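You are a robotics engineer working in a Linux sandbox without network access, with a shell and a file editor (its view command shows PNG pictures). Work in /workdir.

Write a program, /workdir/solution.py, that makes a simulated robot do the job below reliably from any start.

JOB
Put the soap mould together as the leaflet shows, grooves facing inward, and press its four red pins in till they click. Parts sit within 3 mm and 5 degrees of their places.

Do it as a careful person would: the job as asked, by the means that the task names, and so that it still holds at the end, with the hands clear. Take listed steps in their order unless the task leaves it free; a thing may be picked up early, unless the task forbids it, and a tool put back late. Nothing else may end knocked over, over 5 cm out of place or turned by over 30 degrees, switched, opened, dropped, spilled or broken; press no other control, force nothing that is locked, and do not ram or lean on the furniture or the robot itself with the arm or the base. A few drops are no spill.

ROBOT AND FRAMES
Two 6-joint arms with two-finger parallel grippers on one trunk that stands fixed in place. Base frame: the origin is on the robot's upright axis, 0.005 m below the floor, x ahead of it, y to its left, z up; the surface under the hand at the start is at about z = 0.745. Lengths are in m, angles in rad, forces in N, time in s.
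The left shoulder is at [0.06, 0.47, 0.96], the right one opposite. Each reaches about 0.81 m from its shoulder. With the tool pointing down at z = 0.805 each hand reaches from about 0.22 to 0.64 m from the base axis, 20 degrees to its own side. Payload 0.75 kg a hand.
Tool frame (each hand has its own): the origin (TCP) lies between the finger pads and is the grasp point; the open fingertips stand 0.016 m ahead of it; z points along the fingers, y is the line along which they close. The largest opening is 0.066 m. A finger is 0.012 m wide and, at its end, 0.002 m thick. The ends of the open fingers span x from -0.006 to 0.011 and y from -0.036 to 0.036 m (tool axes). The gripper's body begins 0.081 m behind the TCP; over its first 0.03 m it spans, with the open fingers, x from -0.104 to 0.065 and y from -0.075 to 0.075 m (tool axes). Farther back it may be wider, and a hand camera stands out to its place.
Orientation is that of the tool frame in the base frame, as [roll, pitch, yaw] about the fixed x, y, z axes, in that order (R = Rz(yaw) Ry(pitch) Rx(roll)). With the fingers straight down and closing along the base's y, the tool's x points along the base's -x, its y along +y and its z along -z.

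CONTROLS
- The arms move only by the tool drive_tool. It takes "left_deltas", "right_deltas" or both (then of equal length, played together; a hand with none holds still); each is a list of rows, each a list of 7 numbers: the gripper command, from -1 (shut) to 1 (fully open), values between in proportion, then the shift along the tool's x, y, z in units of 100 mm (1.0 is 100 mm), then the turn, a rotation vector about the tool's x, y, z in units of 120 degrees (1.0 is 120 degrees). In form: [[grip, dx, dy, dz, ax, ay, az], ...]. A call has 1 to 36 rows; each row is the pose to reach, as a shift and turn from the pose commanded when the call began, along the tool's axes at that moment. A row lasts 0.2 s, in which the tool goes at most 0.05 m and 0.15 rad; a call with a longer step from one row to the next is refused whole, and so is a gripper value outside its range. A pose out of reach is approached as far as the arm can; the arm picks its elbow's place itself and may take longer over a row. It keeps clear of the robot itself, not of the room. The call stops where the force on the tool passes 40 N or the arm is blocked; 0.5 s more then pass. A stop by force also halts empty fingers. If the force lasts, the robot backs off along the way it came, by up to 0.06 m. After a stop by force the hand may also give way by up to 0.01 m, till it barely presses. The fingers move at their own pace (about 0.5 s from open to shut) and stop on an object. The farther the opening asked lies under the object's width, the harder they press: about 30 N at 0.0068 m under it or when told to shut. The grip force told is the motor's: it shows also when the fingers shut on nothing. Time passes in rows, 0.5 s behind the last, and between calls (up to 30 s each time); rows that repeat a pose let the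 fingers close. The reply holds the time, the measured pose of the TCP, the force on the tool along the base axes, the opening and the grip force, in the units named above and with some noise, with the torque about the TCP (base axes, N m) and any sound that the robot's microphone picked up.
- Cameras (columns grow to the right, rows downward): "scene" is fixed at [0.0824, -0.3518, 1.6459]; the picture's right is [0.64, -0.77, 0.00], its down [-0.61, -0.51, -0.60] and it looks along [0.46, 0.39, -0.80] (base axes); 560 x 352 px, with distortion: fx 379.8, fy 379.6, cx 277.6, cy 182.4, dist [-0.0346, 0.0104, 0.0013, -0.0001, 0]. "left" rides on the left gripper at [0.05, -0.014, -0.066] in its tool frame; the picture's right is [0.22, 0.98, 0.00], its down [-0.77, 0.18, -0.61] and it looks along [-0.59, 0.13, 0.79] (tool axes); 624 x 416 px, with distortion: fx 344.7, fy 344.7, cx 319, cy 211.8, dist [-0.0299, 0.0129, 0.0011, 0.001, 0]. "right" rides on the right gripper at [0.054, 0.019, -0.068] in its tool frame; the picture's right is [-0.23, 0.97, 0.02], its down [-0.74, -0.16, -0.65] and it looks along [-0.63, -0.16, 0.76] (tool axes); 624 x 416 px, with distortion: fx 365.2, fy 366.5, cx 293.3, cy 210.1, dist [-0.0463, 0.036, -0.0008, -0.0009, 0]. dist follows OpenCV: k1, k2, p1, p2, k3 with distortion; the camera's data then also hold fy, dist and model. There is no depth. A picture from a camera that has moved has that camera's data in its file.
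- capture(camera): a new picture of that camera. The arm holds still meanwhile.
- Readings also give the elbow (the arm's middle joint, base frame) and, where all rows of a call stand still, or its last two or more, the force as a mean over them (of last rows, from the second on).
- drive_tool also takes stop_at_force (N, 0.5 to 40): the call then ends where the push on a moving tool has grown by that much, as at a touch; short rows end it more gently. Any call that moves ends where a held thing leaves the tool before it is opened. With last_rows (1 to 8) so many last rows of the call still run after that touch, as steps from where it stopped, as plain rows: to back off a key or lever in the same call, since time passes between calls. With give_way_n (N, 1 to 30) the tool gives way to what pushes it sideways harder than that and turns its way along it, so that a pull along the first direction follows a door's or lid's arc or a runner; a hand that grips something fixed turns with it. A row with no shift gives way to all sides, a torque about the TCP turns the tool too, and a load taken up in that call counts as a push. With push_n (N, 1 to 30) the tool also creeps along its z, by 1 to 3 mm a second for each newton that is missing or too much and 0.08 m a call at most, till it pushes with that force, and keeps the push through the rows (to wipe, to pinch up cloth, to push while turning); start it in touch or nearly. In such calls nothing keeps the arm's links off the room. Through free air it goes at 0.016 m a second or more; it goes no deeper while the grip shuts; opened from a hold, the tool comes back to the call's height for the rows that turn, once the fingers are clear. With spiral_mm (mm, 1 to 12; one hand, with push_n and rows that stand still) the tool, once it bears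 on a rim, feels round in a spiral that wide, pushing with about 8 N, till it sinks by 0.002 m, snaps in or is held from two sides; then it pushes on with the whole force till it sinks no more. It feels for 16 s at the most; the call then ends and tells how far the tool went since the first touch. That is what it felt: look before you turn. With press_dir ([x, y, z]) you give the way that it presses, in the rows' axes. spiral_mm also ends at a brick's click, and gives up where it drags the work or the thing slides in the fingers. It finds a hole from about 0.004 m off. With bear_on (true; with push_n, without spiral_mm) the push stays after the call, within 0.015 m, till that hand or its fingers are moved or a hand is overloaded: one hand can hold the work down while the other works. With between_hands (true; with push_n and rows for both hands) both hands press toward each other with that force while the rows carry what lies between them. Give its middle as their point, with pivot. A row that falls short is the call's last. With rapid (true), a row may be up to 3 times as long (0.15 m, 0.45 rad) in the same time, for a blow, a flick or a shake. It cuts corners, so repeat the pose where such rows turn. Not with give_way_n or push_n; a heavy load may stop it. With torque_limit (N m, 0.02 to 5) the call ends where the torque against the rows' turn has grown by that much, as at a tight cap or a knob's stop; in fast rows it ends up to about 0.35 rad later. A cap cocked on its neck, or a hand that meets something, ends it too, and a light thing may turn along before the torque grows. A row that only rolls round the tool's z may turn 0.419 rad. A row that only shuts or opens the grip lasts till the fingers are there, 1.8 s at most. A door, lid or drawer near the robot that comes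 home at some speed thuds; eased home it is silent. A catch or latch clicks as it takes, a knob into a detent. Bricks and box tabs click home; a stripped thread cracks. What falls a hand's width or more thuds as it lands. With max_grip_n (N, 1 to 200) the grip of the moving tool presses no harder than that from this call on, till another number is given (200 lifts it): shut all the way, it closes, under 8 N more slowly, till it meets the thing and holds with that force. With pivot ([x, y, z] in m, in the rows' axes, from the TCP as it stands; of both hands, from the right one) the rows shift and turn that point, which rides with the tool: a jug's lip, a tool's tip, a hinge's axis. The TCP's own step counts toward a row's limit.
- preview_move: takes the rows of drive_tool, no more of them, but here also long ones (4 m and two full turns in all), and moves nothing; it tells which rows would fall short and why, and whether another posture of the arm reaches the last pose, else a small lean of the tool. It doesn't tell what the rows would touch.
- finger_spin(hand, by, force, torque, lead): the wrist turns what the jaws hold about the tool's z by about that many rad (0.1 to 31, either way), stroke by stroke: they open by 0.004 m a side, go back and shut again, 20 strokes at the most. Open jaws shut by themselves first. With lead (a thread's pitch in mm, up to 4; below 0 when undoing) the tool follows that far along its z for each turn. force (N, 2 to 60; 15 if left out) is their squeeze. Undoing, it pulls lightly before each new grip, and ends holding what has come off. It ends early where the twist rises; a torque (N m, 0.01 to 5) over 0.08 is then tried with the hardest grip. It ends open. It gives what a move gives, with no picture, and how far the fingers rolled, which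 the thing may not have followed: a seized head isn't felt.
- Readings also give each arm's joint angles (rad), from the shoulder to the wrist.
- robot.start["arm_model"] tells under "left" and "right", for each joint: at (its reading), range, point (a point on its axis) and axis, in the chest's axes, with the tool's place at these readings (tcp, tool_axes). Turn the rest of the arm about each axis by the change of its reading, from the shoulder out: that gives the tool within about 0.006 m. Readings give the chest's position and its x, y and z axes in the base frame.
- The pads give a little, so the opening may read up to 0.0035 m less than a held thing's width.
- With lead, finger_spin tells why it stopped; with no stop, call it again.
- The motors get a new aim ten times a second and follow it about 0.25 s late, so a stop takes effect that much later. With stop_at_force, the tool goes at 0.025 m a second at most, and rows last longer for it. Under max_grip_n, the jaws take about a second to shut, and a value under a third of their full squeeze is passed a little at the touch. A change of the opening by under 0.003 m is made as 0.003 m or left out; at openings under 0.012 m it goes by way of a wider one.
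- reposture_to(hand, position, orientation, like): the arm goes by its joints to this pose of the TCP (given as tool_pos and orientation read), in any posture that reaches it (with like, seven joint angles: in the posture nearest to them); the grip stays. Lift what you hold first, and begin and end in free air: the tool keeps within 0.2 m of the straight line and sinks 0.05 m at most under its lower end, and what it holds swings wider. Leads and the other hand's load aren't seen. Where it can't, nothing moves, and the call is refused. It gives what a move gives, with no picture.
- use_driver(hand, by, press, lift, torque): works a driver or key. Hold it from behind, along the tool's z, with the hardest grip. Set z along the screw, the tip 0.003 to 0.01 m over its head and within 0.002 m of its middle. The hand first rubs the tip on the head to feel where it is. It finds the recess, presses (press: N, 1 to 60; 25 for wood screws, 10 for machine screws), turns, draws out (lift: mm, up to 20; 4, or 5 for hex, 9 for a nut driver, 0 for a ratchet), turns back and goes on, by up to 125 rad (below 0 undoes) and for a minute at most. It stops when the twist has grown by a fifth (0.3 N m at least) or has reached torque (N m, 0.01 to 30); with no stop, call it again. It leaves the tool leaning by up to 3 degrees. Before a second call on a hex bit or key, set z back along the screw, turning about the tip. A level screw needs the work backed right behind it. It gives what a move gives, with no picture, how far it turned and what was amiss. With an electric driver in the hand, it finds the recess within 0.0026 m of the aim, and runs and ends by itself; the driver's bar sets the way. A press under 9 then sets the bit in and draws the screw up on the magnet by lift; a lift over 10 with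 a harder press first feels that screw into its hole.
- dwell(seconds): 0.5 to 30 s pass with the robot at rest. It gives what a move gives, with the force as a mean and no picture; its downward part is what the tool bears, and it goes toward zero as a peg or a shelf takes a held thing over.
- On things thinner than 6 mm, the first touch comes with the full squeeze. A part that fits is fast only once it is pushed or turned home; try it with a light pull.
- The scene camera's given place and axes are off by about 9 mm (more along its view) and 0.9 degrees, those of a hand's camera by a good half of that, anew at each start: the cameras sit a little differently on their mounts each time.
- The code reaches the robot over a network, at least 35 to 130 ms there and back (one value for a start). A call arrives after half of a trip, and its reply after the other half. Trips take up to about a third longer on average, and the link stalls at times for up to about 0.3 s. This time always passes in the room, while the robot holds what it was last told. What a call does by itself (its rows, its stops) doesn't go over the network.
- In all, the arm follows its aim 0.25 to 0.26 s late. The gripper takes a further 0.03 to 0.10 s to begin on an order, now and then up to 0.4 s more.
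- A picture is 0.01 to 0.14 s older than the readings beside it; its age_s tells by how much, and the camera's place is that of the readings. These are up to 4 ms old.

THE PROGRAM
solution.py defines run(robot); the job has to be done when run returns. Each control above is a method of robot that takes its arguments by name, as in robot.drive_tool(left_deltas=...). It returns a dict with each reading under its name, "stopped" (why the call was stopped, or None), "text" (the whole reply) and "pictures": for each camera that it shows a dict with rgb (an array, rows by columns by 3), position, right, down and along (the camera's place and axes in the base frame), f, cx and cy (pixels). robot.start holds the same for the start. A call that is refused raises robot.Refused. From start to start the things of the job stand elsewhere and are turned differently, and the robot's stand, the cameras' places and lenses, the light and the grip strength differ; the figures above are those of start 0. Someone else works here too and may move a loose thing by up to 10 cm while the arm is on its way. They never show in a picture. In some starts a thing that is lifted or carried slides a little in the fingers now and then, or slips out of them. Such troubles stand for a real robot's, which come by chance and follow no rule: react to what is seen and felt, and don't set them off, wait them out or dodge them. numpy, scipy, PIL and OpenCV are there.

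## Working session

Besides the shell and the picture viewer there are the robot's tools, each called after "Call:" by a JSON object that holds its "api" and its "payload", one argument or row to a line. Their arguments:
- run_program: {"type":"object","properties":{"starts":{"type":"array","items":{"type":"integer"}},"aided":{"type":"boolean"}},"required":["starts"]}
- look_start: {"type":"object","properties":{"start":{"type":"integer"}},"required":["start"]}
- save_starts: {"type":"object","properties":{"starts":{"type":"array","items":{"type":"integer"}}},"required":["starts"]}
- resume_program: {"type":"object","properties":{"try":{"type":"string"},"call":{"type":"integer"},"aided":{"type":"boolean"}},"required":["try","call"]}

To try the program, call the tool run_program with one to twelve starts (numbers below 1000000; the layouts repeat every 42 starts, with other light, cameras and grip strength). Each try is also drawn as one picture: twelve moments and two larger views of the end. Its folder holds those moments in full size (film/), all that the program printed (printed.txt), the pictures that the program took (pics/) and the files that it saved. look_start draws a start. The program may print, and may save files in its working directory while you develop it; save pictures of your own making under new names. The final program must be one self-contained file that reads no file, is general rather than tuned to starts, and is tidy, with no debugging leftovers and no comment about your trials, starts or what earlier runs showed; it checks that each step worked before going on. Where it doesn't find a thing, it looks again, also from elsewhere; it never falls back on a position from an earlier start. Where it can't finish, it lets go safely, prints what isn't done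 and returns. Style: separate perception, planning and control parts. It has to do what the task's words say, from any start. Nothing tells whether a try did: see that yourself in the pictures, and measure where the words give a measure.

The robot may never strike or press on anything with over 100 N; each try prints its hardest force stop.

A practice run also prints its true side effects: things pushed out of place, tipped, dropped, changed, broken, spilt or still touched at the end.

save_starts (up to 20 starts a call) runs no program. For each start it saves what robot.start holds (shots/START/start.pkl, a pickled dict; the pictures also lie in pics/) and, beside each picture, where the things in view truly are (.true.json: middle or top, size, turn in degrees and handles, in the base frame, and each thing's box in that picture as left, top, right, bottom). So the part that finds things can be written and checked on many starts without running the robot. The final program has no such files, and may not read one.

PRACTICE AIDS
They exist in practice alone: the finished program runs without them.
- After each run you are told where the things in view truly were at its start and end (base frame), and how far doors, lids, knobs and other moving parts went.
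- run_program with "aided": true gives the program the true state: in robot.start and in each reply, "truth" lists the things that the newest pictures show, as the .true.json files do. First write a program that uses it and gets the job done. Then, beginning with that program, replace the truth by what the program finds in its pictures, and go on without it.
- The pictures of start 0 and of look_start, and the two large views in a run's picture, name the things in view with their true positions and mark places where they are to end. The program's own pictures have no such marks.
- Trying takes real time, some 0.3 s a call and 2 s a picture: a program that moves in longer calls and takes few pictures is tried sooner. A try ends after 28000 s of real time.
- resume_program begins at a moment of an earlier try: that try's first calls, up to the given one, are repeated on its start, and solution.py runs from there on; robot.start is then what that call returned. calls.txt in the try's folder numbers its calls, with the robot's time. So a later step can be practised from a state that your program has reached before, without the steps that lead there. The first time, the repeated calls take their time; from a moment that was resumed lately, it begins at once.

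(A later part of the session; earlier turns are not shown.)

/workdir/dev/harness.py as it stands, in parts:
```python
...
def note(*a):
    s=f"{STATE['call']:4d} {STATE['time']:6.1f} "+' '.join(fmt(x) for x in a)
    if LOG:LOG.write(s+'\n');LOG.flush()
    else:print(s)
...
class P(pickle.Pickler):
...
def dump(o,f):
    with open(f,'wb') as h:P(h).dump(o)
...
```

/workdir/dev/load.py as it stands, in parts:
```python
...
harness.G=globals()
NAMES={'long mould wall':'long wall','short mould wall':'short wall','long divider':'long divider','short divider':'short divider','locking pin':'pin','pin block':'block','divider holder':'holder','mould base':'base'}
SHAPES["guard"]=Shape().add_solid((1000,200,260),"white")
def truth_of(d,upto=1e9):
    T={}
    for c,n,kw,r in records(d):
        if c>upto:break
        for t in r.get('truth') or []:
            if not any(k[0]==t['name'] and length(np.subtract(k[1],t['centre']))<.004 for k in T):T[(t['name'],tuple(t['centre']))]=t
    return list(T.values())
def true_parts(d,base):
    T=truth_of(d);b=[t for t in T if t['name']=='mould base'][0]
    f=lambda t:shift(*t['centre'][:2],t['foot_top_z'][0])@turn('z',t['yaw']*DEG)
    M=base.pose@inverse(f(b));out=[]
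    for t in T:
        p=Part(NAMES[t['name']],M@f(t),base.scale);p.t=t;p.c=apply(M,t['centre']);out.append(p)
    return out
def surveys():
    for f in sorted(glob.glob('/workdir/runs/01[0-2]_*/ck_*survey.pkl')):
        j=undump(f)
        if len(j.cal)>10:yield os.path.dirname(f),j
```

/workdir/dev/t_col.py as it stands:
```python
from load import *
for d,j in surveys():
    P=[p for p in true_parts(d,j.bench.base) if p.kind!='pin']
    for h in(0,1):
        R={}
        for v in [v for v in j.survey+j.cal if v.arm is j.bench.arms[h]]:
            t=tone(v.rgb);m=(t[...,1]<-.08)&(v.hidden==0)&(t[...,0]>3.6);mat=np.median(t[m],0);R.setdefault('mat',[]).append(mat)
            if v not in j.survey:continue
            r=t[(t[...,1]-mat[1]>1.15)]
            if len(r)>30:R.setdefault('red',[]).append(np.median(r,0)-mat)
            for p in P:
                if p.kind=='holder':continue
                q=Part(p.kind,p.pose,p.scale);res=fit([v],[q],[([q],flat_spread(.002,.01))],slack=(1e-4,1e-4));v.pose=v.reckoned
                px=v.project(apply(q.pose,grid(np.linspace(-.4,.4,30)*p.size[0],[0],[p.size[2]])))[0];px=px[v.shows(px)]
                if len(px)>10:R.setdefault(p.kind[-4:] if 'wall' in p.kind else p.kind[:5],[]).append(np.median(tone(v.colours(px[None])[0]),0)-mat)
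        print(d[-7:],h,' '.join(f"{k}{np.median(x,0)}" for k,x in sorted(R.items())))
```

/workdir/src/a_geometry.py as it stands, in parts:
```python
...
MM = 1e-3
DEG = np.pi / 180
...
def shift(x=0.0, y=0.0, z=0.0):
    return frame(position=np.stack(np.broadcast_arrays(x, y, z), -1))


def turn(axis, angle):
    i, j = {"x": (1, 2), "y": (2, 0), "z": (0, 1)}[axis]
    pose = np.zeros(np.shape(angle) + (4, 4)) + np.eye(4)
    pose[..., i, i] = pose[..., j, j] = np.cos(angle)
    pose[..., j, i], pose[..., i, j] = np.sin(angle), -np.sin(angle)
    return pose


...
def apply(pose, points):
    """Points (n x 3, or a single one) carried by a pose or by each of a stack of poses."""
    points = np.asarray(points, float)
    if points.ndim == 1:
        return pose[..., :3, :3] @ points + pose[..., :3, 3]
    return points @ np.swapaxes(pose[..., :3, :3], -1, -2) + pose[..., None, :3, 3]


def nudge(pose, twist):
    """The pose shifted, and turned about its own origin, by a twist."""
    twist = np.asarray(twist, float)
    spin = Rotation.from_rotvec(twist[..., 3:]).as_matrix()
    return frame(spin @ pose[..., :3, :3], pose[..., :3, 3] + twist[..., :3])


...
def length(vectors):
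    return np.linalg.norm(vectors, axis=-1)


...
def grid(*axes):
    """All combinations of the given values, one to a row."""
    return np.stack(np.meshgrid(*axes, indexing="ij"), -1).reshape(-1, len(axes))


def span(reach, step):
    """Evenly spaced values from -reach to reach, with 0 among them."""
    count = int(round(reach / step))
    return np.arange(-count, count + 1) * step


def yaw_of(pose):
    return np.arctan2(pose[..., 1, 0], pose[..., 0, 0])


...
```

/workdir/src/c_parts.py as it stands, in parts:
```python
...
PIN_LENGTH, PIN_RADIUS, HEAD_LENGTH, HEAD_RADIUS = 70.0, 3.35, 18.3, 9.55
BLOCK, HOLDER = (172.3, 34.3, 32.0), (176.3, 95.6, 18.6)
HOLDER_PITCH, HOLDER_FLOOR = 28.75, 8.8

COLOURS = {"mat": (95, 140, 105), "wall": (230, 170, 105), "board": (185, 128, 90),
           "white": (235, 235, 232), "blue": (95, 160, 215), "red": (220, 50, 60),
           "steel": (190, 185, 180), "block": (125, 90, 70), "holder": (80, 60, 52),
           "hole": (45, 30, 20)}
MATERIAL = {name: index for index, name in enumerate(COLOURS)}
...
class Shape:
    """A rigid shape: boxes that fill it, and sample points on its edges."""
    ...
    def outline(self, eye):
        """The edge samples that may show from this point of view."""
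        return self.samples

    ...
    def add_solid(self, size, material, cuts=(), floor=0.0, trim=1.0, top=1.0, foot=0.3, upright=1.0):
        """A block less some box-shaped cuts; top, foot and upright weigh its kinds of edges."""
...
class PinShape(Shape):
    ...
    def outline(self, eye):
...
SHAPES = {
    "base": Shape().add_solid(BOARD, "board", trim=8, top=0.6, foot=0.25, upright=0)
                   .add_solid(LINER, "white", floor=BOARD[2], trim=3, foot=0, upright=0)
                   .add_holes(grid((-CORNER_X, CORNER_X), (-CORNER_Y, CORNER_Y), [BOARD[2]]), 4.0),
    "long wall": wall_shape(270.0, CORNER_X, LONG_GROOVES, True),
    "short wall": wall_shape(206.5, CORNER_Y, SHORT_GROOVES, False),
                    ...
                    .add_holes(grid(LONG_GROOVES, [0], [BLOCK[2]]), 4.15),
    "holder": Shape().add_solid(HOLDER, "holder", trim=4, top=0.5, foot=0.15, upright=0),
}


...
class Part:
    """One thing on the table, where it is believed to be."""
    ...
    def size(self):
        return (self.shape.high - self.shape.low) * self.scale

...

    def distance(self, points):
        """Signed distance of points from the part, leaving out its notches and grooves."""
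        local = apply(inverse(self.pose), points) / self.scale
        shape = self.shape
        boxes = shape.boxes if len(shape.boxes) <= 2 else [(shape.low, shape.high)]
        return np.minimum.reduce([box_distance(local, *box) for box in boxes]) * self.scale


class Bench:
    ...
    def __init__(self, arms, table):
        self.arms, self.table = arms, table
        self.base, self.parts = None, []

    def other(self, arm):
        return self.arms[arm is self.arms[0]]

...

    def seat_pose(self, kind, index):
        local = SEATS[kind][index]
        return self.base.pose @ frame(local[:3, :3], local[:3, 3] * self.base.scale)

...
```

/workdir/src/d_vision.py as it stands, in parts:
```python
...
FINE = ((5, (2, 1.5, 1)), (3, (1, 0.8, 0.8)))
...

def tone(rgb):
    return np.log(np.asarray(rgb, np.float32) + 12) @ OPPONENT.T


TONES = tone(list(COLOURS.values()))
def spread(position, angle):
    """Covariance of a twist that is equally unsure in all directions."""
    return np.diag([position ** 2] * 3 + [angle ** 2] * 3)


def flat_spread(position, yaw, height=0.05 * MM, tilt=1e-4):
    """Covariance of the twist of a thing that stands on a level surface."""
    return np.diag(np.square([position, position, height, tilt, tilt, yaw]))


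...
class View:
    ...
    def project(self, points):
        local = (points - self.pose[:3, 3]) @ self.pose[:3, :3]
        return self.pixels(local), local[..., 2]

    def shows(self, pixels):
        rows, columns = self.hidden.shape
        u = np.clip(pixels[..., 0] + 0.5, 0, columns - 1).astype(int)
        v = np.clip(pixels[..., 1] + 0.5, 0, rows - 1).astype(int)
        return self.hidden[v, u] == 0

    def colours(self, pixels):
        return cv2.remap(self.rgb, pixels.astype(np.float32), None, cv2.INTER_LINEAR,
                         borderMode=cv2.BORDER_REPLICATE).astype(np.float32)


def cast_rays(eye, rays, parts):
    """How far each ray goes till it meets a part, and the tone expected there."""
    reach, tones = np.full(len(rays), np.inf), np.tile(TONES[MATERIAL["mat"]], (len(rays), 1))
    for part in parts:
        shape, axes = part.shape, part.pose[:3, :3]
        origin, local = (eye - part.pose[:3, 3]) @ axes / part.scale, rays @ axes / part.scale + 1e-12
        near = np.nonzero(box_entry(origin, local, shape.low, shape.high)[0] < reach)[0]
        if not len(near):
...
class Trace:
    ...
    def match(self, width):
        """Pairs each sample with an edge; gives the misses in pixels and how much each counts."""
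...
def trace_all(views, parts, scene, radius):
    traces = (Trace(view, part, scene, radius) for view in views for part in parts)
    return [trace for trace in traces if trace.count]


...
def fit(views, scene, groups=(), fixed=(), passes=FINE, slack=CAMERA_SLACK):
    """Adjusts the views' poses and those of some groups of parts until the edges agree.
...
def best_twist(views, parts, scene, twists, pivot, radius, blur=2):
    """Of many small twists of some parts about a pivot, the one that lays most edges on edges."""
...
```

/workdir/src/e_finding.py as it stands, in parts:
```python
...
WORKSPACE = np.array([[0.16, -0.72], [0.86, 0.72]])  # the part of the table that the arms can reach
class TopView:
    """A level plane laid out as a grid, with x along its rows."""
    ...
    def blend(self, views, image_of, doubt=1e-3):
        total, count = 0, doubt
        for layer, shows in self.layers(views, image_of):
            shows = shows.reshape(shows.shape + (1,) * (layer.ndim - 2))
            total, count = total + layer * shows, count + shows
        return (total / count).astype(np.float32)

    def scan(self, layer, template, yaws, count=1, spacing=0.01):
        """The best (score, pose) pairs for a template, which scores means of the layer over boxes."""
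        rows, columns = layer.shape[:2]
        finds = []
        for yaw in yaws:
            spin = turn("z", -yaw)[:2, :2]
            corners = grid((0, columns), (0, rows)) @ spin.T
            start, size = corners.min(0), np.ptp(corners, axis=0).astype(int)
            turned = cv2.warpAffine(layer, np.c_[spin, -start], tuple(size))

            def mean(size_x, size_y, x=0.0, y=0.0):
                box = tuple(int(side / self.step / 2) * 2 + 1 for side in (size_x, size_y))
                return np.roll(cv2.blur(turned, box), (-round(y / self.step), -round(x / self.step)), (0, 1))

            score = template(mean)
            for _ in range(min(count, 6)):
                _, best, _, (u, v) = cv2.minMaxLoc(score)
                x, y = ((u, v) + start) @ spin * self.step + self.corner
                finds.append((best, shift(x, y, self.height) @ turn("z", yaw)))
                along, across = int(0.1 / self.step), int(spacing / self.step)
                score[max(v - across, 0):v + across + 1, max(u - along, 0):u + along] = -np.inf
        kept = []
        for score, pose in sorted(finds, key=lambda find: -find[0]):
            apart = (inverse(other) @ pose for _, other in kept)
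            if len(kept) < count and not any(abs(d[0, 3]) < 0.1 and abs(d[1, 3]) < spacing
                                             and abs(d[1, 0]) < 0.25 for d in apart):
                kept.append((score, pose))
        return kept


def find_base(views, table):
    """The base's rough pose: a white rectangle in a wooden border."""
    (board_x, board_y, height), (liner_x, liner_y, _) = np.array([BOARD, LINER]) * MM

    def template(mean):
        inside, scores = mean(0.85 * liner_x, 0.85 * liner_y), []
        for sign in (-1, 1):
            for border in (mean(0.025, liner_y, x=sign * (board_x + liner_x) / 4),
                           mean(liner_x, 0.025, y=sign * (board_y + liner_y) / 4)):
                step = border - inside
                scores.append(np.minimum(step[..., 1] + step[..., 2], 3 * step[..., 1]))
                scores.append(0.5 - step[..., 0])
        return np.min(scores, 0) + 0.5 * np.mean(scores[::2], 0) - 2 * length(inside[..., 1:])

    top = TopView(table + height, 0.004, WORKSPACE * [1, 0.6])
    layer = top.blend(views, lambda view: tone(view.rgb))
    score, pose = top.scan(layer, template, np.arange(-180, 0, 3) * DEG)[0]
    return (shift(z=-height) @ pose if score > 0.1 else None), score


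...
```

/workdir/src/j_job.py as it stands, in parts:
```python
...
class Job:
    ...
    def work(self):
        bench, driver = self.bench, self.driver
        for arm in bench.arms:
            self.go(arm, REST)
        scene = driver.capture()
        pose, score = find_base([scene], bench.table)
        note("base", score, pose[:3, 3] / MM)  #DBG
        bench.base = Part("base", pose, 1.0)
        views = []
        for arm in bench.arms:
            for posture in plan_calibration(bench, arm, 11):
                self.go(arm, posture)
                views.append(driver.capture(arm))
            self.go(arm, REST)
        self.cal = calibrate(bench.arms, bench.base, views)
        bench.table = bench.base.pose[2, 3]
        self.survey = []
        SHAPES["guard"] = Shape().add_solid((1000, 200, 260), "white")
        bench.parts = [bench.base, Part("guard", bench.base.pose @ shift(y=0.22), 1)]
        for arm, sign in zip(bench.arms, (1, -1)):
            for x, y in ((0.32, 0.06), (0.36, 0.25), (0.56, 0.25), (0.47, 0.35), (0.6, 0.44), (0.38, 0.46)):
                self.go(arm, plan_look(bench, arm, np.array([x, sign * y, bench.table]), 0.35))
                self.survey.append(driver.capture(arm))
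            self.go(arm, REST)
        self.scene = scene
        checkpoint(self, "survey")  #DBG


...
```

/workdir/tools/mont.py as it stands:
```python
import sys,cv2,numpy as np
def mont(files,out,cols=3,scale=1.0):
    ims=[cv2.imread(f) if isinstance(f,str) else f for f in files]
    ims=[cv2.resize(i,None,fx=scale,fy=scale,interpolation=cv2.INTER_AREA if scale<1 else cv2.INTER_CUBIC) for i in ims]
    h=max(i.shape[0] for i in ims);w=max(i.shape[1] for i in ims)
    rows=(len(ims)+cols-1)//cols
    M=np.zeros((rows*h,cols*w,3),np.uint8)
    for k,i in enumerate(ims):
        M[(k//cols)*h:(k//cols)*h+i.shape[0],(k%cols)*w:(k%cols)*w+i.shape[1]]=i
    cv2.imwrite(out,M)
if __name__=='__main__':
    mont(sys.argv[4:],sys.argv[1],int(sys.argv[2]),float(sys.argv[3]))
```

```bash
cd /workdir; sed -i "s/'mould base':'base'}/'mould base':'base','soap mould leaflet':'leaflet'}/" dev/load.py; sed -i "s/if p.kind!='pin'\]/if p.kind not in('pin','leaflet')]/" dev/t_col.py; export OPENBLAS_NUM_THREADS=1; python dev/t_col.py; cd dev; python - <<'E'
from load import *
for d in sorted(glob.glob('/workdir/runs/01*')):
    print([ (t['centre'],t['size'],t['yaw'],t['tilt'],t['foot_top_z']) for t in truth_of(d) if 'leaf' in t['name']],set(t['name'] for t in truth_of(d))-set(NAMES))
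E
```

```text
_start0 0 block[-0.02  0.58  0.16] mat[ 4.61 -0.27  0.13] red[-0.09  1.45  0.2 ] wall[0.44 0.4  0.26]
_start0 1 block[0.02 0.63 0.26] long [ 0.61  0.34 -0.04] mat[ 4.51 -0.33  0.04] red[-0.45  1.25  0.48] short[ 0.46 -0.07 -0.23]
_start1 0 base[0.76 0.33 0.01] block[-0.07  0.7   0.38] mat[ 4.73 -0.31  0.03] red[-0.04  1.53  0.36] wall[0.44 0.52 0.38]
_start1 1 block[-0.06  0.65  0.41] long [0.79 0.29 0.07] mat[ 4.56 -0.26 -0.09] red[-0.09  1.48  0.49] short[ 0.63 -0.05 -0.17]
start10 0 base[0.76 0.29 0.01] block[-0.15  0.64  0.27] long [ 0.71  0.3  -0.01] mat[ 4.54 -0.34  0.  ] red[-0.3   1.57  0.84] short[ 0.33 -0.17 -0.42] wall[0.41 0.56 0.37]
start10 1 base[0.61 0.28 0.05] long [0.76 0.24 0.01] mat[ 4.7  -0.23 -0.02] short[ 0.52 -0.07 -0.2 ]
start11 0 base[ 0.91  0.21 -0.08] block[-0.01  0.57  0.33] mat[ 4.53 -0.2   0.08] red[-0.07  1.38  0.32] wall[0.52 0.43 0.29]
start11 1 base[ 0.87  0.29 -0.08] block[0.04 0.5  0.3 ] long [ 0.78  0.22 -0.05] mat[ 4.43 -0.26  0.09] red[-0.12  1.41  0.35] short[ 0.61 -0.12 -0.35] wall[0.56 0.31 0.21]
start13 0 base[0.71 0.2  0.1 ] block[-0.14  0.56  0.47] mat[ 4.67 -0.21 -0.09] red[-0.16  1.33  0.61] wall[0.44 0.34 0.5 ]
start13 1 base[0.74 0.23 0.11] block[-0.14  0.53  0.44] long [0.71 0.23 0.1 ] mat[ 4.65 -0.26 -0.11] red[-0.64  1.28  0.81] short[ 0.49 -0.18 -0.15]
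start16 0 base[ 0.93  0.31 -0.1 ] block[-0.14  0.69  0.33] long [ 0.83  0.32 -0.08] mat[ 4.41 -0.35  0.02] red[-0.06  1.83  0.18] wall[0.47 0.66 0.38]
start16 1 base[ 0.87  0.31 -0.13] block[-0.04  0.73  0.32] long [ 0.81  0.32 -0.11] mat[ 4.47 -0.28  0.13] red[-0.56  1.2   1.06] short[ 0.57 -0.12 -0.45] wall[0.67 0.43 0.21]
start18 0 base[ 0.98  0.26 -0.02] block[0.08 0.49 0.24] mat[ 4.7  -0.31 -0.  ] red[-0.1   1.38  0.75] wall[0.65 0.47 0.26]
start18 1 block[0.09 0.46 0.19] long [ 0.56  0.27 -0.08] mat[ 4.92 -0.27  0.09] red[-0.25  1.38  0.68] short[ 0.48  0.04 -0.19]
_start2 0 base[ 1.01  0.23 -0.06] block[0.06 0.52 0.21] mat[ 4.36 -0.25  0.05] red[0.01 1.4  0.41] wall[0.7  0.48 0.3 ]
_start2 1 base[ 0.8   0.21 -0.03] block[0.16 0.51 0.25] long [ 0.68  0.24 -0.03] mat[ 4.73 -0.3   0.02] red[0.01 1.48 0.44] short[ 0.59 -0.08 -0.19]
_start6 0 base[ 0.97  0.28 -0.  ] mat[ 4.55 -0.27  0.05] red[-0.13  1.74  0.25] wall[0.36 0.54 0.41]
_start6 1 base[0.93 0.3  0.05] block[-0.16  0.59  0.25] long [0.83 0.29 0.02] mat[ 4.64 -0.29 -0.09] red[-0.33  1.72  0.54] short[ 0.52 -0.06 -0.3 ] wall[0.5  0.5  0.48]
_start9 0 base[ 0.89  0.31 -0.  ] block[-0.04  0.72  0.34] mat[ 4.49 -0.33 -0.02] red[-0.43  1.38  0.97] wall[0.42 0.63 0.5 ]
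_start9 1 base[ 0.8   0.3  -0.02] block[-0.01  0.68  0.27] long [0.74 0.3  0.01] mat[ 4.75 -0.31 -0.01] red[-0.99  1.23  1.09] short[ 0.56 -0.09 -0.27] wall[0.45 0.42 0.32]
[] set()
[([0.864, 0.054, 0.881], [0.454, 0.208, 0.287], -107.0, 0, [0.737, 1.024])] set()
[] set()
[([0.806, 0.007, 0.877], [0.434, 0.199, 0.274], -100.0, 0, [0.74, 1.014])] set()
[([0.848, 0.094, 0.87], [0.412, 0.189, 0.26], -73.0, 0, [0.74, 1.0])] set()
[] set()
[] set()
[([0.831, 0.204, 0.862], [0.391, 0.179, 0.247], -94.0, 0, [0.738, 0.985])] set()
[([0.744, 0.279, 0.887], [0.444, 0.204, 0.28], -72.0, 0, [0.747, 1.027])] set()
[] set()
[([0.781, -0.168, 0.878], [0.43, 0.197, 0.272], -103.0, 0, [0.742, 1.014])] set()
[] set()
[([0.765, 0.17, 0.873], [0.394, 0.181, 0.249], -95.0, 0, [0.748, 0.997])] set()
[([0.831, -0.023, 0.892], [0.453, 0.208, 0.286], -75.0, 0, [0.749, 1.035])] set()
```

```bash
cd /workdir; python - <<'E'
p='src/c_parts.py';s=open(p).read()
s=s.replace('''HOLDER_PITCH, HOLDER_FLOOR = 28.75, 8.8
''','''HOLDER_FLOOR = 8.8
LEAFLET, LEAFLET_LEAN = (460.0, 30.0, 350.0), 33 * DEG  # generous: it is only to be kept clear of
''')
s=s.replace('''    "holder": Shape().add_solid(HOLDER, "holder", trim=4, top=0.5, foot=0.15, upright=0),
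''','''    "holder": Shape().add_solid(HOLDER, "holder", trim=4, top=0.5, foot=0.15, upright=0),
    "leaflet": Shape().add_solid(LEAFLET, "white", top=0, foot=0, upright=0),
''')
s=s.replace('''    def distance(self, points):''','''    def gap_to(self, other):
        balls = self.balls()
        return (other.distance(apply(self.pose, balls[:, :3])) - balls[:, 3]).min()

    def distance(self, points):''')
s=s.replace("self.base, self.parts = None, []","self.base, self.parts = None, []\n        self.outline = None  # of the table's top")
s=s.replace('''    def seat_pose(self''','''    def inset(self, point):
        """How far a point lies inside the table's outline."""
        return cv2.pointPolygonTest(self.outline, (float(point[0]), float(point[1])), True)

    def seat_pose(self''')
open(p,'w').write(s)

p='src/d_vision.py';s=open(p).read()
s=s.replace('''

def tone(rgb):''','''
# How materials look: where each of the three tones, taken against the mat, fades in and out.
LOOKS = {"mat": ((-1.0, -0.6, 0.4, 0.7), (-0.7, -0.5, -0.16, -0.08), (-0.25, -0.15, 0.15, 0.3)),
         "wall": ((-0.4, 0.5, 8, 9), (-0.04, 0.05, 0.65, 0.85), (0.12, 0.25, 8, 9)),
         "white": ((-0.2, 0.7, 8, 9), (-0.2, -0.1, 0.12, 0.22), (-0.2, -0.1, 0.12, 0.22)),
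         "blue": ((-0.8, 0.5, 8, 9), (-9, -8, -0.15, -0.05), (-9, -8, -0.17, -0.08)),
         "block": ((-9, -8, 0.15, 0.4), (0.02, 0.15, 0.65, 0.85), (-0.1, 0.05, 0.6, 0.8)),
         "red": ((-1.6, -1.0, 8, 9), (0.55, 0.85, 8, 9), (-9, -8, 0.9, 1.3))}


def tone(rgb):''',1)
s=s.replace('''                         borderMode=cv2.BORDER_REPLICATE).astype(np.float32)
''','''                         borderMode=cv2.BORDER_REPLICATE).astype(np.float32)

    def likeness(self, material):
        """How much each pixel looks like a material, from 0 to 1."""
        tones = tone(cv2.GaussianBlur(self.rgb, (3, 3), 0.6))
        green = tones[::4, ::4][(tones[::4, ::4, 1] < -0.1) & (self.hidden[::4, ::4] == 0)]
        tones -= (np.median(green, 0) if len(green) > 200 else TONES[MATERIAL["mat"]]) * [1, 0, 0.6]
        fades = [np.interp(tones[..., k], bounds, (0, 1, 1, 0)) for k, bounds in enumerate(LOOKS[material])]
        return np.prod(fades, 0, np.float32)
''')
open(p,'w').write(s)

p='src/e_finding.py';s=open(p).read()
s=s.replace('''    return (shift(z=-height) @ pose if score > 0.1 else None), score
''','''    note("base", score, pose[:3, 3] / MM)  #DBG
    return Part("base", shift(z=-height) @ pose, 1.0) if score > 0.5 else None
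''')
s+='''

def find_outline(views, table):
    """The outline of the mat that covers the table."""
    top = TopView(table, 0.005, WORKSPACE + [[-0.1, 0], [0.1, 0]])
    mat = cv2.morphologyEx(np.uint8(top.likeness(views, "mat") > 0.5), cv2.MORPH_OPEN, np.ones((5, 5)))
    return cv2.convexHull(top.points[mat > 0][:, :2].astype(np.float32))


def find_leaflet(views, bench):
    """The leaflet, by its foot: a long line behind the base with white beyond it and none before."""
    def template(mean):
        return np.minimum(*[mean(0.18, 0.02, x, 0.012) - mean(0.18, 0.02, x, -0.012) for x in (-0.1, 0.1)])

    top = TopView(bench.table, 0.005, WORKSPACE + [[0.3, 0], [0.1, 0]])
    layer = top.likeness(views, "white") * (bench.base.distance(top.points) > 0.005)
    score, pose = top.scan(layer, template, np.arange(-130, -49, 2.5) * DEG)[0]
    note("leaflet", score)  #DBG
    foot = pose if score > 0.15 else bench.base.pose @ shift(y=0.14)
    return Part("leaflet", foot @ turn("x", -LEAFLET_LEAN) @ shift(y=LEAFLET[1] / 2 * MM), 1.0)


def closest_views(views, part, count):
    """The views that show most of a part."""
    points = apply(part.pose, part.balls()[:, :3])
    worth = [(view.shows(pixels) * (depth > 0.03) / length(points - view.pose[:3, 3])).mean()
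             for view in views for pixels, depth in [view.project(points)]]
    return [views[k] for k in np.argsort(worth)[::-1][:count] if worth[k] > 0]


def try_pose(views, part, scene, covariance, twists=None, passes=FINE):
    """Fits a guess at a part's pose, leaving the views as they are; gives the fit's quality."""
    poses = [view.pose for view in views]
    if twists is not None:
        part.pose = nudge(part.pose, best_twist(views, [part], scene, twists, part.pose[:3, 3], 24))
    quality = fit(views, scene, [([part], covariance)], passes=passes).quality()
    for view, pose in zip(views, poses):
        view.pose = pose
    return quality


def sliding_twists(pose, along, across, yaw):
    """Level twists of a pose: all combinations of some steps along it, across it and round it."""
    steps = grid(along, across, [0], [0], [0], yaw)
    steps[:, :2] = steps[:, :2] @ turn("z", yaw_of(pose))[:2, :2].T
    return steps


def keep_best(guesses, known, count, least):
    """The best of some (quality, part) guesses that leave room for each other and the known parts."""
    found = []
    note("guesses", guesses[0][1].kind if guesses else "", np.sort([q for q, _ in guesses])[::-1][:12] * 100)  #DBG
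    for quality, part in sorted(guesses, key=lambda guess: -guess[0]):
        overlap = -0.4 * min(part.size.min(), 0.012)
        if quality > least and all(part.gap_to(other) > overlap for other in known + found
                                   if other.kind not in ("holder", "leaflet")):
            part.quality = quality  #DBG
            found.append(part)
    return found[:count]


def find_bars(views, bench, kind, count, floor=0.0, rolls=(0,), area=WORKSPACE):
    """Walls, dividers or the block, resting on a floor and rolled about their length by some angle."""
    scale, shape = bench.base.scale, SHAPES[kind]
    centring = shift(z=-shape.high[2] * scale / 2)
    size_x, size_y, size_z = np.abs(apply(turn("x", rolls[0]), shape.high - shape.low)) * scale

    def template(mean):
        flanks = [mean(size_x, 0.004, y=sign * (size_y / 2 + 0.004)) for sign in (-1, 1)]
        ends = [mean(0.016, size_y, x=sign * (size_x / 2 + 0.012)) for sign in (-1, 1)]
        return mean(size_x, 0.8 * size_y) - 0.4 * sum(flanks) - 0.1 * sum(ends)

    top = TopView(bench.table + floor + size_z, 0.002, area)
    layer = top.likeness(views, list(COLOURS)[shape.materials[0]]) * top.vacant(bench)
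    guesses = []
    for score, pose in top.scan(layer, template, np.arange(0, 180, 1.5) * DEG, count + 2):
        near = closest_views(views, Part(kind, pose @ centring @ centring, scale), 5)
        twists = sliding_twists(pose, span(0.016, 0.002), span(0.003, 0.001), span(1.2 * DEG, 0.4 * DEG))
        for roll, flip in itertools.product(rolls, (0, np.pi) if "wall" in kind else (0,)):
            part = Part(kind, pose @ shift(z=-size_z / 2) @ turn("z", flip) @ turn("x", roll) @ centring, scale)
            if score > 0.05 and near:
                guesses.append((try_pose(near, part, bench.parts, part_spread(part), twists), part))
    return keep_best(guesses, bench.resting, count, 0.35)


def part_spread(part):
    """How unsure the pose of a part is that has just been found, or was left alone for a while."""
    if part.kind == "pin":
        return flat_spread(0.004, 0.15, 1 * MM, 0.05)
    return flat_spread(0.003, 0.02, 0.3 * MM, 0.01 if "divider" in part.kind else 0.002)


def find_pins(views, bench, count, area=WORKSPACE):
    """Pins: a red head at any height, and from there the shaft in the direction that fits best."""
    scale, tops = bench.base.scale, [TopView(bench.table + z * MM, 0.004, area) for z in range(10, 80, 10)]
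    redness = np.array([cv2.GaussianBlur(top.likeness(views, "red") * top.vacant(bench), (0, 0), 1.3)
                        for top in tops])
    points, guesses = np.array([top.points for top in tops]), []
    reach = (PIN_LENGTH - HEAD_LENGTH / 2) * MM * scale
    for _ in range(count + 1):
        if redness.max() < 0.25:
            break
        head = points.reshape(-1, 3)[redness.argmax()]
        redness[length(points[..., :2] - head[:2]) < 0.016 + 0.3 * np.abs(points[..., 2] - head[2])] = 0
        drop = np.arcsin(min((head[2] - bench.table - 0.003) / reach, 1))
        slopes = np.linspace(drop, 0.1, int(drop / 0.3) + 1)
        pins = [Part("pin", shift(*head) @ turn("z", yaw) @ turn("y", np.pi / 2 - slope) @ shift(z=-reach), scale)
                for yaw, slope in grid(np.arange(0, 360, 8) * DEG, [*slopes, -0.35, -0.8])]
        near = closest_views(views, pins[0], 4)
        marks = [shaft_mark(near, pin) for pin in pins]
        guesses += [(try_pose(near, pins[k], bench.parts, spread(0.003, 0.1)), pins[k])
                    for k in np.argsort(marks)[-6:]]
    return keep_best(guesses, bench.resting, count, 0.3)


def shaft_mark(views, pin):
    """A quick rating of how well a pin's outline lies near edges in the pictures."""
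    traces = trace_all(views, [pin], [], 4)
    return sum(trace.match(2.5)[1].sum() for trace in traces) / (sum(t.weight.sum() for t in traces) + 30)


def place_holder(bench):
    """The holder, which stands crosswise under the middle of the row of dividers."""
    dividers = [part for part in bench.parts if "divider" in part.kind]
    x, y, _ = np.mean([part.middle for part in dividers], 0)
    pose = shift(x, y, bench.table) @ turn("z", yaw_of(dividers[0].pose) + np.pi / 2)
    return Part("holder", pose, bench.base.scale)
'''
s=s.replace('''    def scan(self, layer''','''    def likeness(self, views, material):
        return self.blend(views, lambda view: view.likeness(material), doubt=0.3)

    def vacant(self, bench):
        """Where the plane lies over the table and outside the things that are known."""
        vacant = np.zeros(self.points.shape[:2], np.uint8)
        cv2.fillConvexPoly(vacant, np.int32((bench.outline - self.corner) / self.step), 1)
        vacant = cv2.dilate(vacant, np.ones((int(0.04 / self.step),) * 2))
        for part in bench.resting:
            if part.kind != "holder":
                vacant[part.distance(self.points) < 0.002] = 0
        return vacant

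    def scan(self, layer''')
open(p,'w').write(s)
E
cat > dev/t_find.py <<'E'
from load import *
ims=[]
for d,j in surveys():
    if len(sys.argv)>1 and d.split('start')[1] not in sys.argv[1:]:continue
    b=j.bench;b.parts=[b.base];V=j.survey+j.cal;t0=time.time();print(d)
    b.outline=find_outline(j.survey,b.table);b.parts.append(find_leaflet(V+[j.scene],b));ts=[time.time()-t0]
    for k,n,fl in(('long wall',2,0),('short wall',2,0),('long divider',2,HOLDER_FLOOR*MM),('short divider',4,HOLDER_FLOOR*MM),('block',1,0)):
        b.parts+=find_bars(j.survey,b,k,n,fl);ts.append(time.time()-t0)
    b.parts+=find_pins(V,b,4);ts.append(time.time()-t0);b.parts.append(place_holder(b));print('   times',np.array(ts))
    T=true_parts(d,b.base);o=[]
    for p in b.parts[2:]:
        t=min([t for t in T if t.kind==p.kind],key=lambda t:length(t.c-p.middle))
        e=(yaw_of(p.pose)-yaw_of(t.pose))/DEG;m=360 if 'wall' in p.kind else 180
        o.append(f"{p.kind[0]}{p.kind.split()[-1][0]} {length(t.c-p.middle)*1e3:.1f}/{(e+m/2)%m-m/2 if p.kind!='pin' else np.arccos(p.pose[2,2])/DEG:.1f} q{getattr(p,'quality',0):.2f}")
    print('  ',len(o),' | '.join(o))
    dump(j,d+'/found.pkl')
    top=TopView(b.table+.0,.0025);im=top.blend(j.survey+[j.scene],lambda v:v.rgb.astype(np.float32))[:,:,::-1].astype(np.uint8).copy()
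    px=lambda P:np.int32((P[...,:2]-top.corner)/top.step)
    cv2.polylines(im,[px(b.outline)],True,(255,255,0))
    for p in b.parts:cv2.polylines(im,[cv2.convexHull(px(apply(p.pose,grid(*zip(p.shape.low,p.shape.high))*p.scale)))],True,(255,0,255))
    ims.append(im.transpose(1,0,2)[::-1,::-1].copy())
mont(ims,'/workdir/tmp/m.png',3)
E
export OPENBLAS_NUM_THREADS=1; python dev/t_find.py 0 1 16
```

```text
/workdir/runs/010_start0
   0    0.0 leaflet 0.625
   0    0.0 guesses long wall [75.5 72.6 70.8 64.5 37.5 36.6 32.3 28.8]
   0    0.0 guesses short wall [79.0 75.3 73.1 70.7 22.4 20.3 19.6 17.4]
   0    0.0 guesses long divider [63.7 56.2 39.3 35.7]
   0    0.0 guesses short divider [59.7 59.6 56.8 48.0 21.4 11.6]
   0    0.0 guesses block [77.5 24.0 8.5]
   0    0.0 guesses pin [68.7 62.7 62.4 61.6 60.3 57.9 54.8 52.1 51.5 48.6 48.1 46.8]
   times [ 0.54  2.09  3.66  5.02  6.35  7.61 13.81]
   16 lw 2.5/0.2 q0.75 | lw 3.2/0.3 q0.73 | sw 6.0/0.5 q0.79 | sw 4.7/0.7 q0.75 | ld 1.2/0.2 q0.64 | ld 0.8/0.1 q0.56 | sd 2.7/0.1 q0.60 | sd 3.1/0.3 q0.60 | sd 3.7/0.2 q0.57 | sd 3.6/0.3 q0.48 | bb 2.3/0.6 q0.78 | pp 3.6/82.3 q0.69 | pp 2.1/84.0 q0.62 | pp 1.9/82.1 q0.60 | pp 1.9/87.4 q0.58 | hh 2.5/0.2 q0.00
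/workdir/runs/010_start1
   0    0.0 leaflet 0.697
   0    0.0 guesses long wall [77.1 75.3 68.4 67.6 43.9 42.5 36.8 30.6]
   0    0.0 guesses short wall [70.1 64.9 36.0 28.7 21.2 19.5 10.6 10.4]
   0    0.0 guesses long divider [68.3 53.3 31.0 19.1]
   0    0.0 guesses short divider [62.4 59.4 43.3 43.0 15.5 13.6]
   0    0.0 guesses block [82.0 19.4 6.0]
   0    0.0 guesses pin [68.0 67.3 67.1 66.9 66.9 65.2 64.8 59.8 56.7 55.5 52.4 49.4]
   times [ 0.38  1.79  3.09  4.27  5.52  6.79 12.23]
   16 lw 2.4/-0.1 q0.77 | lw 1.3/0.3 q0.75 | sw 1.9/0.1 q0.70 | sw 50.6/-0.1 q0.36 | ld 2.3/0.3 q0.68 | ld 1.7/0.3 q0.53 | sd 3.2/0.3 q0.62 | sd 2.2/0.3 q0.59 | sd 1.8/0.3 q0.43 | sd 4.4/0.3 q0.43 | bb 1.4/0.1 q0.82 | pp 2.2/85.0 q0.68 | pp 1.7/83.8 q0.67 | pp 2.7/86.4 q0.65 | pp 3.1/83.5 q0.65 | hh 2.9/0.3 q0.00
/workdir/runs/011_start16
   0    0.0 leaflet 0.691
   0    0.0 guesses long wall [78.1 74.6 68.9 63.8 40.3 36.6 36.0 35.9]
   0    0.0 guesses short wall [81.2 79.3 71.7 70.1 28.5 26.2 19.9 17.9]
   0    0.0 guesses long divider [67.3 61.6 0.0 0.0]
   0    0.0 guesses short divider [69.0 64.0 62.7 62.2 26.7 26.2]
   0    0.0 guesses block [83.2 11.8 10.3]
   0    0.0 guesses pin [65.1 64.7 60.4 56.9 56.0 52.5 52.4 50.2 48.7 46.1 44.1 42.9]
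   times [ 0.45  1.97  3.43  4.56  5.83  7.12 12.8 ]
   16 lw 0.9/-0.6 q0.78 | lw 0.8/-0.5 q0.75 | sw 1.8/-0.2 q0.81 | sw 0.8/0.2 q0.79 | ld 1.8/0.3 q0.67 | ld 1.1/-0.5 q0.62 | sd 1.1/-0.4 q0.69 | sd 1.1/-0.5 q0.64 | sd 1.7/-0.4 q0.63 | sd 2.0/-0.4 q0.62 | bb 0.7/0.4 q0.83 | pp 1.2/85.8 q0.65 | pp 0.9/84.2 q0.65 | pp 1.2/84.6 q0.60 | pp 1.2/47.0 q0.52 | hh 1.4/-0.7 q0.00
```

```bash
cd /workdir; export OPENBLAS_NUM_THREADS=1; python dev/t_find.py | grep -vE "guesses|times" | cut -c1-330; python tools/mont.py tmp/m2.png 1 0.8 tmp/m.png
```

```text
/workdir/runs/010_start0
   0    0.0 leaflet 0.625
   16 lw 2.5/0.2 q0.75 | lw 3.2/0.3 q0.73 | sw 6.0/0.5 q0.79 | sw 4.7/0.7 q0.75 | ld 1.2/0.2 q0.64 | ld 0.8/0.1 q0.56 | sd 2.7/0.1 q0.60 | sd 3.1/0.3 q0.60 | sd 3.7/0.2 q0.57 | sd 3.6/0.3 q0.48 | bb 2.3/0.6 q0.78 | pp 3.6/82.3 q0.69 | pp 2.1/84.0 q0.62 | pp 1.9/82.1 q0.60 | pp 1.9/87.4 q0.58 | hh 2.5/0.2 q0.00
/workdir/runs/010_start1
   0    0.0 leaflet 0.697
   16 lw 2.4/-0.1 q0.77 | lw 1.3/0.3 q0.75 | sw 1.9/0.1 q0.70 | sw 50.6/-0.1 q0.36 | ld 2.3/0.3 q0.68 | ld 1.7/0.3 q0.53 | sd 3.2/0.3 q0.62 | sd 2.2/0.3 q0.59 | sd 1.8/0.3 q0.43 | sd 4.4/0.3 q0.43 | bb 1.4/0.1 q0.82 | pp 2.2/85.0 q0.68 | pp 1.7/83.8 q0.67 | pp 2.7/86.4 q0.65 | pp 3.1/83.5 q0.65 | hh 2.9/0.3 q0.00
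/workdir/runs/011_start10
   0    0.0 leaflet 0.654
   16 lw 1.2/-0.1 q0.82 | lw 0.5/-0.3 q0.77 | sw 0.6/0.0 q0.84 | sw 0.5/-0.1 q0.81 | ld 1.6/-0.5 q0.60 | ld 1.3/-0.4 q0.60 | sd 1.1/-0.5 q0.55 | sd 0.6/-0.5 q0.53 | sd 1.4/-0.6 q0.53 | sd 0.8/-0.5 q0.53 | bb 0.8/0.0 q0.73 | pp 1.1/83.0 q0.63 | pp 21.8/110.0 q0.60 | pp 2.6/86.2 q0.60 | pp 1.0/84.6 q0.56 | hh 1.3/-0.5 q0.00
/workdir/runs/011_start11
   0    0.0 leaflet 0.658
   16 lw 2.5/-0.3 q0.75 | lw 2.1/0.0 q0.72 | sw 0.7/0.1 q0.74 | sw 1.5/0.0 q0.71 | ld 1.7/-0.8 q0.71 | ld 1.8/-0.8 q0.65 | sd 2.7/-0.8 q0.66 | sd 2.6/-0.8 q0.66 | sd 2.5/-0.1 q0.63 | sd 2.5/-0.8 q0.62 | bb 1.2/0.0 q0.78 | pp 2.0/83.8 q0.68 | pp 1.4/85.0 q0.67 | pp 2.6/84.7 q0.64 | pp 2.0/82.7 q0.60 | hh 2.7/-0.8 q0.00
/workdir/runs/011_start13
   0    0.0 leaflet 0.594
   15 lw 1.0/-0.8 q0.74 | lw 0.8/-0.2 q0.71 | sw 1.4/-0.3 q0.74 | sw 1.6/-0.2 q0.72 | ld 1.6/-0.7 q0.72 | ld 1.5/-0.7 q0.68 | sd 2.1/-0.7 q0.63 | sd 1.5/-0.7 q0.55 | sd 1.8/-0.7 q0.53 | sd 1.7/-0.7 q0.50 | bb 1.5/-0.7 q0.82 | pp 1.8/83.2 q0.66 | pp 1.5/81.7 q0.59 | pp 466.6/80.1 q0.30 | hh 1.8/-0.7 q0.00
/workdir/runs/011_start16
   0    0.0 leaflet 0.691
   16 lw 0.9/-0.6 q0.78 | lw 0.8/-0.5 q0.75 | sw 1.8/-0.2 q0.81 | sw 0.8/0.2 q0.79 | ld 1.8/0.3 q0.67 | ld 1.1/-0.5 q0.62 | sd 1.1/-0.4 q0.69 | sd 1.1/-0.5 q0.64 | sd 1.7/-0.4 q0.63 | sd 2.0/-0.4 q0.62 | bb 0.7/0.4 q0.83 | pp 1.2/85.8 q0.65 | pp 0.9/84.2 q0.65 | pp 1.2/84.6 q0.60 | pp 1.2/47.0 q0.52 | hh 1.4/-0.7 q0.00
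/workdir/runs/011_start18
   0    0.0 leaflet 0.523
   15 lw 1.0/-0.2 q0.73 | lw 1.7/-0.3 q0.72 | sw 1.5/-0.4 q0.74 | sw 1.0/0.1 q0.73 | ld 0.7/0.2 q0.58 | ld 0.7/0.3 q0.54 | sd 1.2/0.2 q0.56 | sd 0.9/0.2 q0.53 | sd 0.8/0.3 q0.52 | sd 0.8/0.2 q0.52 | pp 0.4/81.6 q0.61 | pp 0.8/83.2 q0.60 | pp 0.6/81.5 q0.58 | pp 1.0/85.7 q0.57 | hh 0.5/0.2 q0.00
/workdir/runs/011_start2
   0    0.0 leaflet 0.682
   16 lw 0.5/0.2 q0.71 | lw 1.2/0.4 q0.67 | sw 1.7/0.2 q0.77 | sw 1.0/-0.0 q0.68 | ld 0.6/0.1 q0.72 | ld 0.5/0.3 q0.65 | sd 1.0/0.6 q0.62 | sd 0.5/0.1 q0.61 | sd 1.2/0.1 q0.61 | sd 1.0/0.2 q0.56 | bb 1.1/0.1 q0.74 | pp 2.6/85.6 q0.59 | pp 2.0/86.3 q0.58 | pp 0.8/83.0 q0.57 | pp 1.2/84.8 q0.54 | hh 1.1/0.1 q0.00
/workdir/runs/011_start6
   0    0.0 leaflet 0.544
   16 lw 0.7/-0.1 q0.80 | lw 0.6/-0.1 q0.77 | sw 1.1/0.1 q0.80 | sw 25.1/-179.9 q0.41 | ld 0.5/0.4 q0.77 | ld 2.0/0.3 q0.75 | sd 1.4/0.3 q0.69 | sd 0.8/0.3 q0.66 | sd 0.9/0.3 q0.65 | sd 1.8/0.4 q0.57 | bb 2.3/0.1 q0.37 | pp 1.6/84.9 q0.65 | pp 0.9/84.4 q0.61 | pp 1.3/83.2 q0.60 | pp 1.9/81.5 q0.51 | hh 1.2/0.4 q0.00
/workdir/runs/011_start9
   0    0.0 leaflet 0.691
   16 lw 0.8/0.0 q0.77 | lw 0.8/-0.2 q0.75 | sw 1.0/-0.2 q0.82 | sw 1.2/0.3 q0.81 | ld 1.8/-0.5 q0.75 | ld 1.2/-0.6 q0.72 | sd 1.5/0.2 q0.65 | sd 1.0/-0.2 q0.61 | sd 1.1/-0.5 q0.60 | sd 1.5/-0.5 q0.49 | bb 0.7/-0.4 q0.72 | pp 0.7/84.9 q0.65 | pp 2.1/83.0 q0.63 | pp 1.4/85.0 q0.58 | pp 1.7/85.6 q0.56 | hh 1.1/-0.5 q0.00
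```

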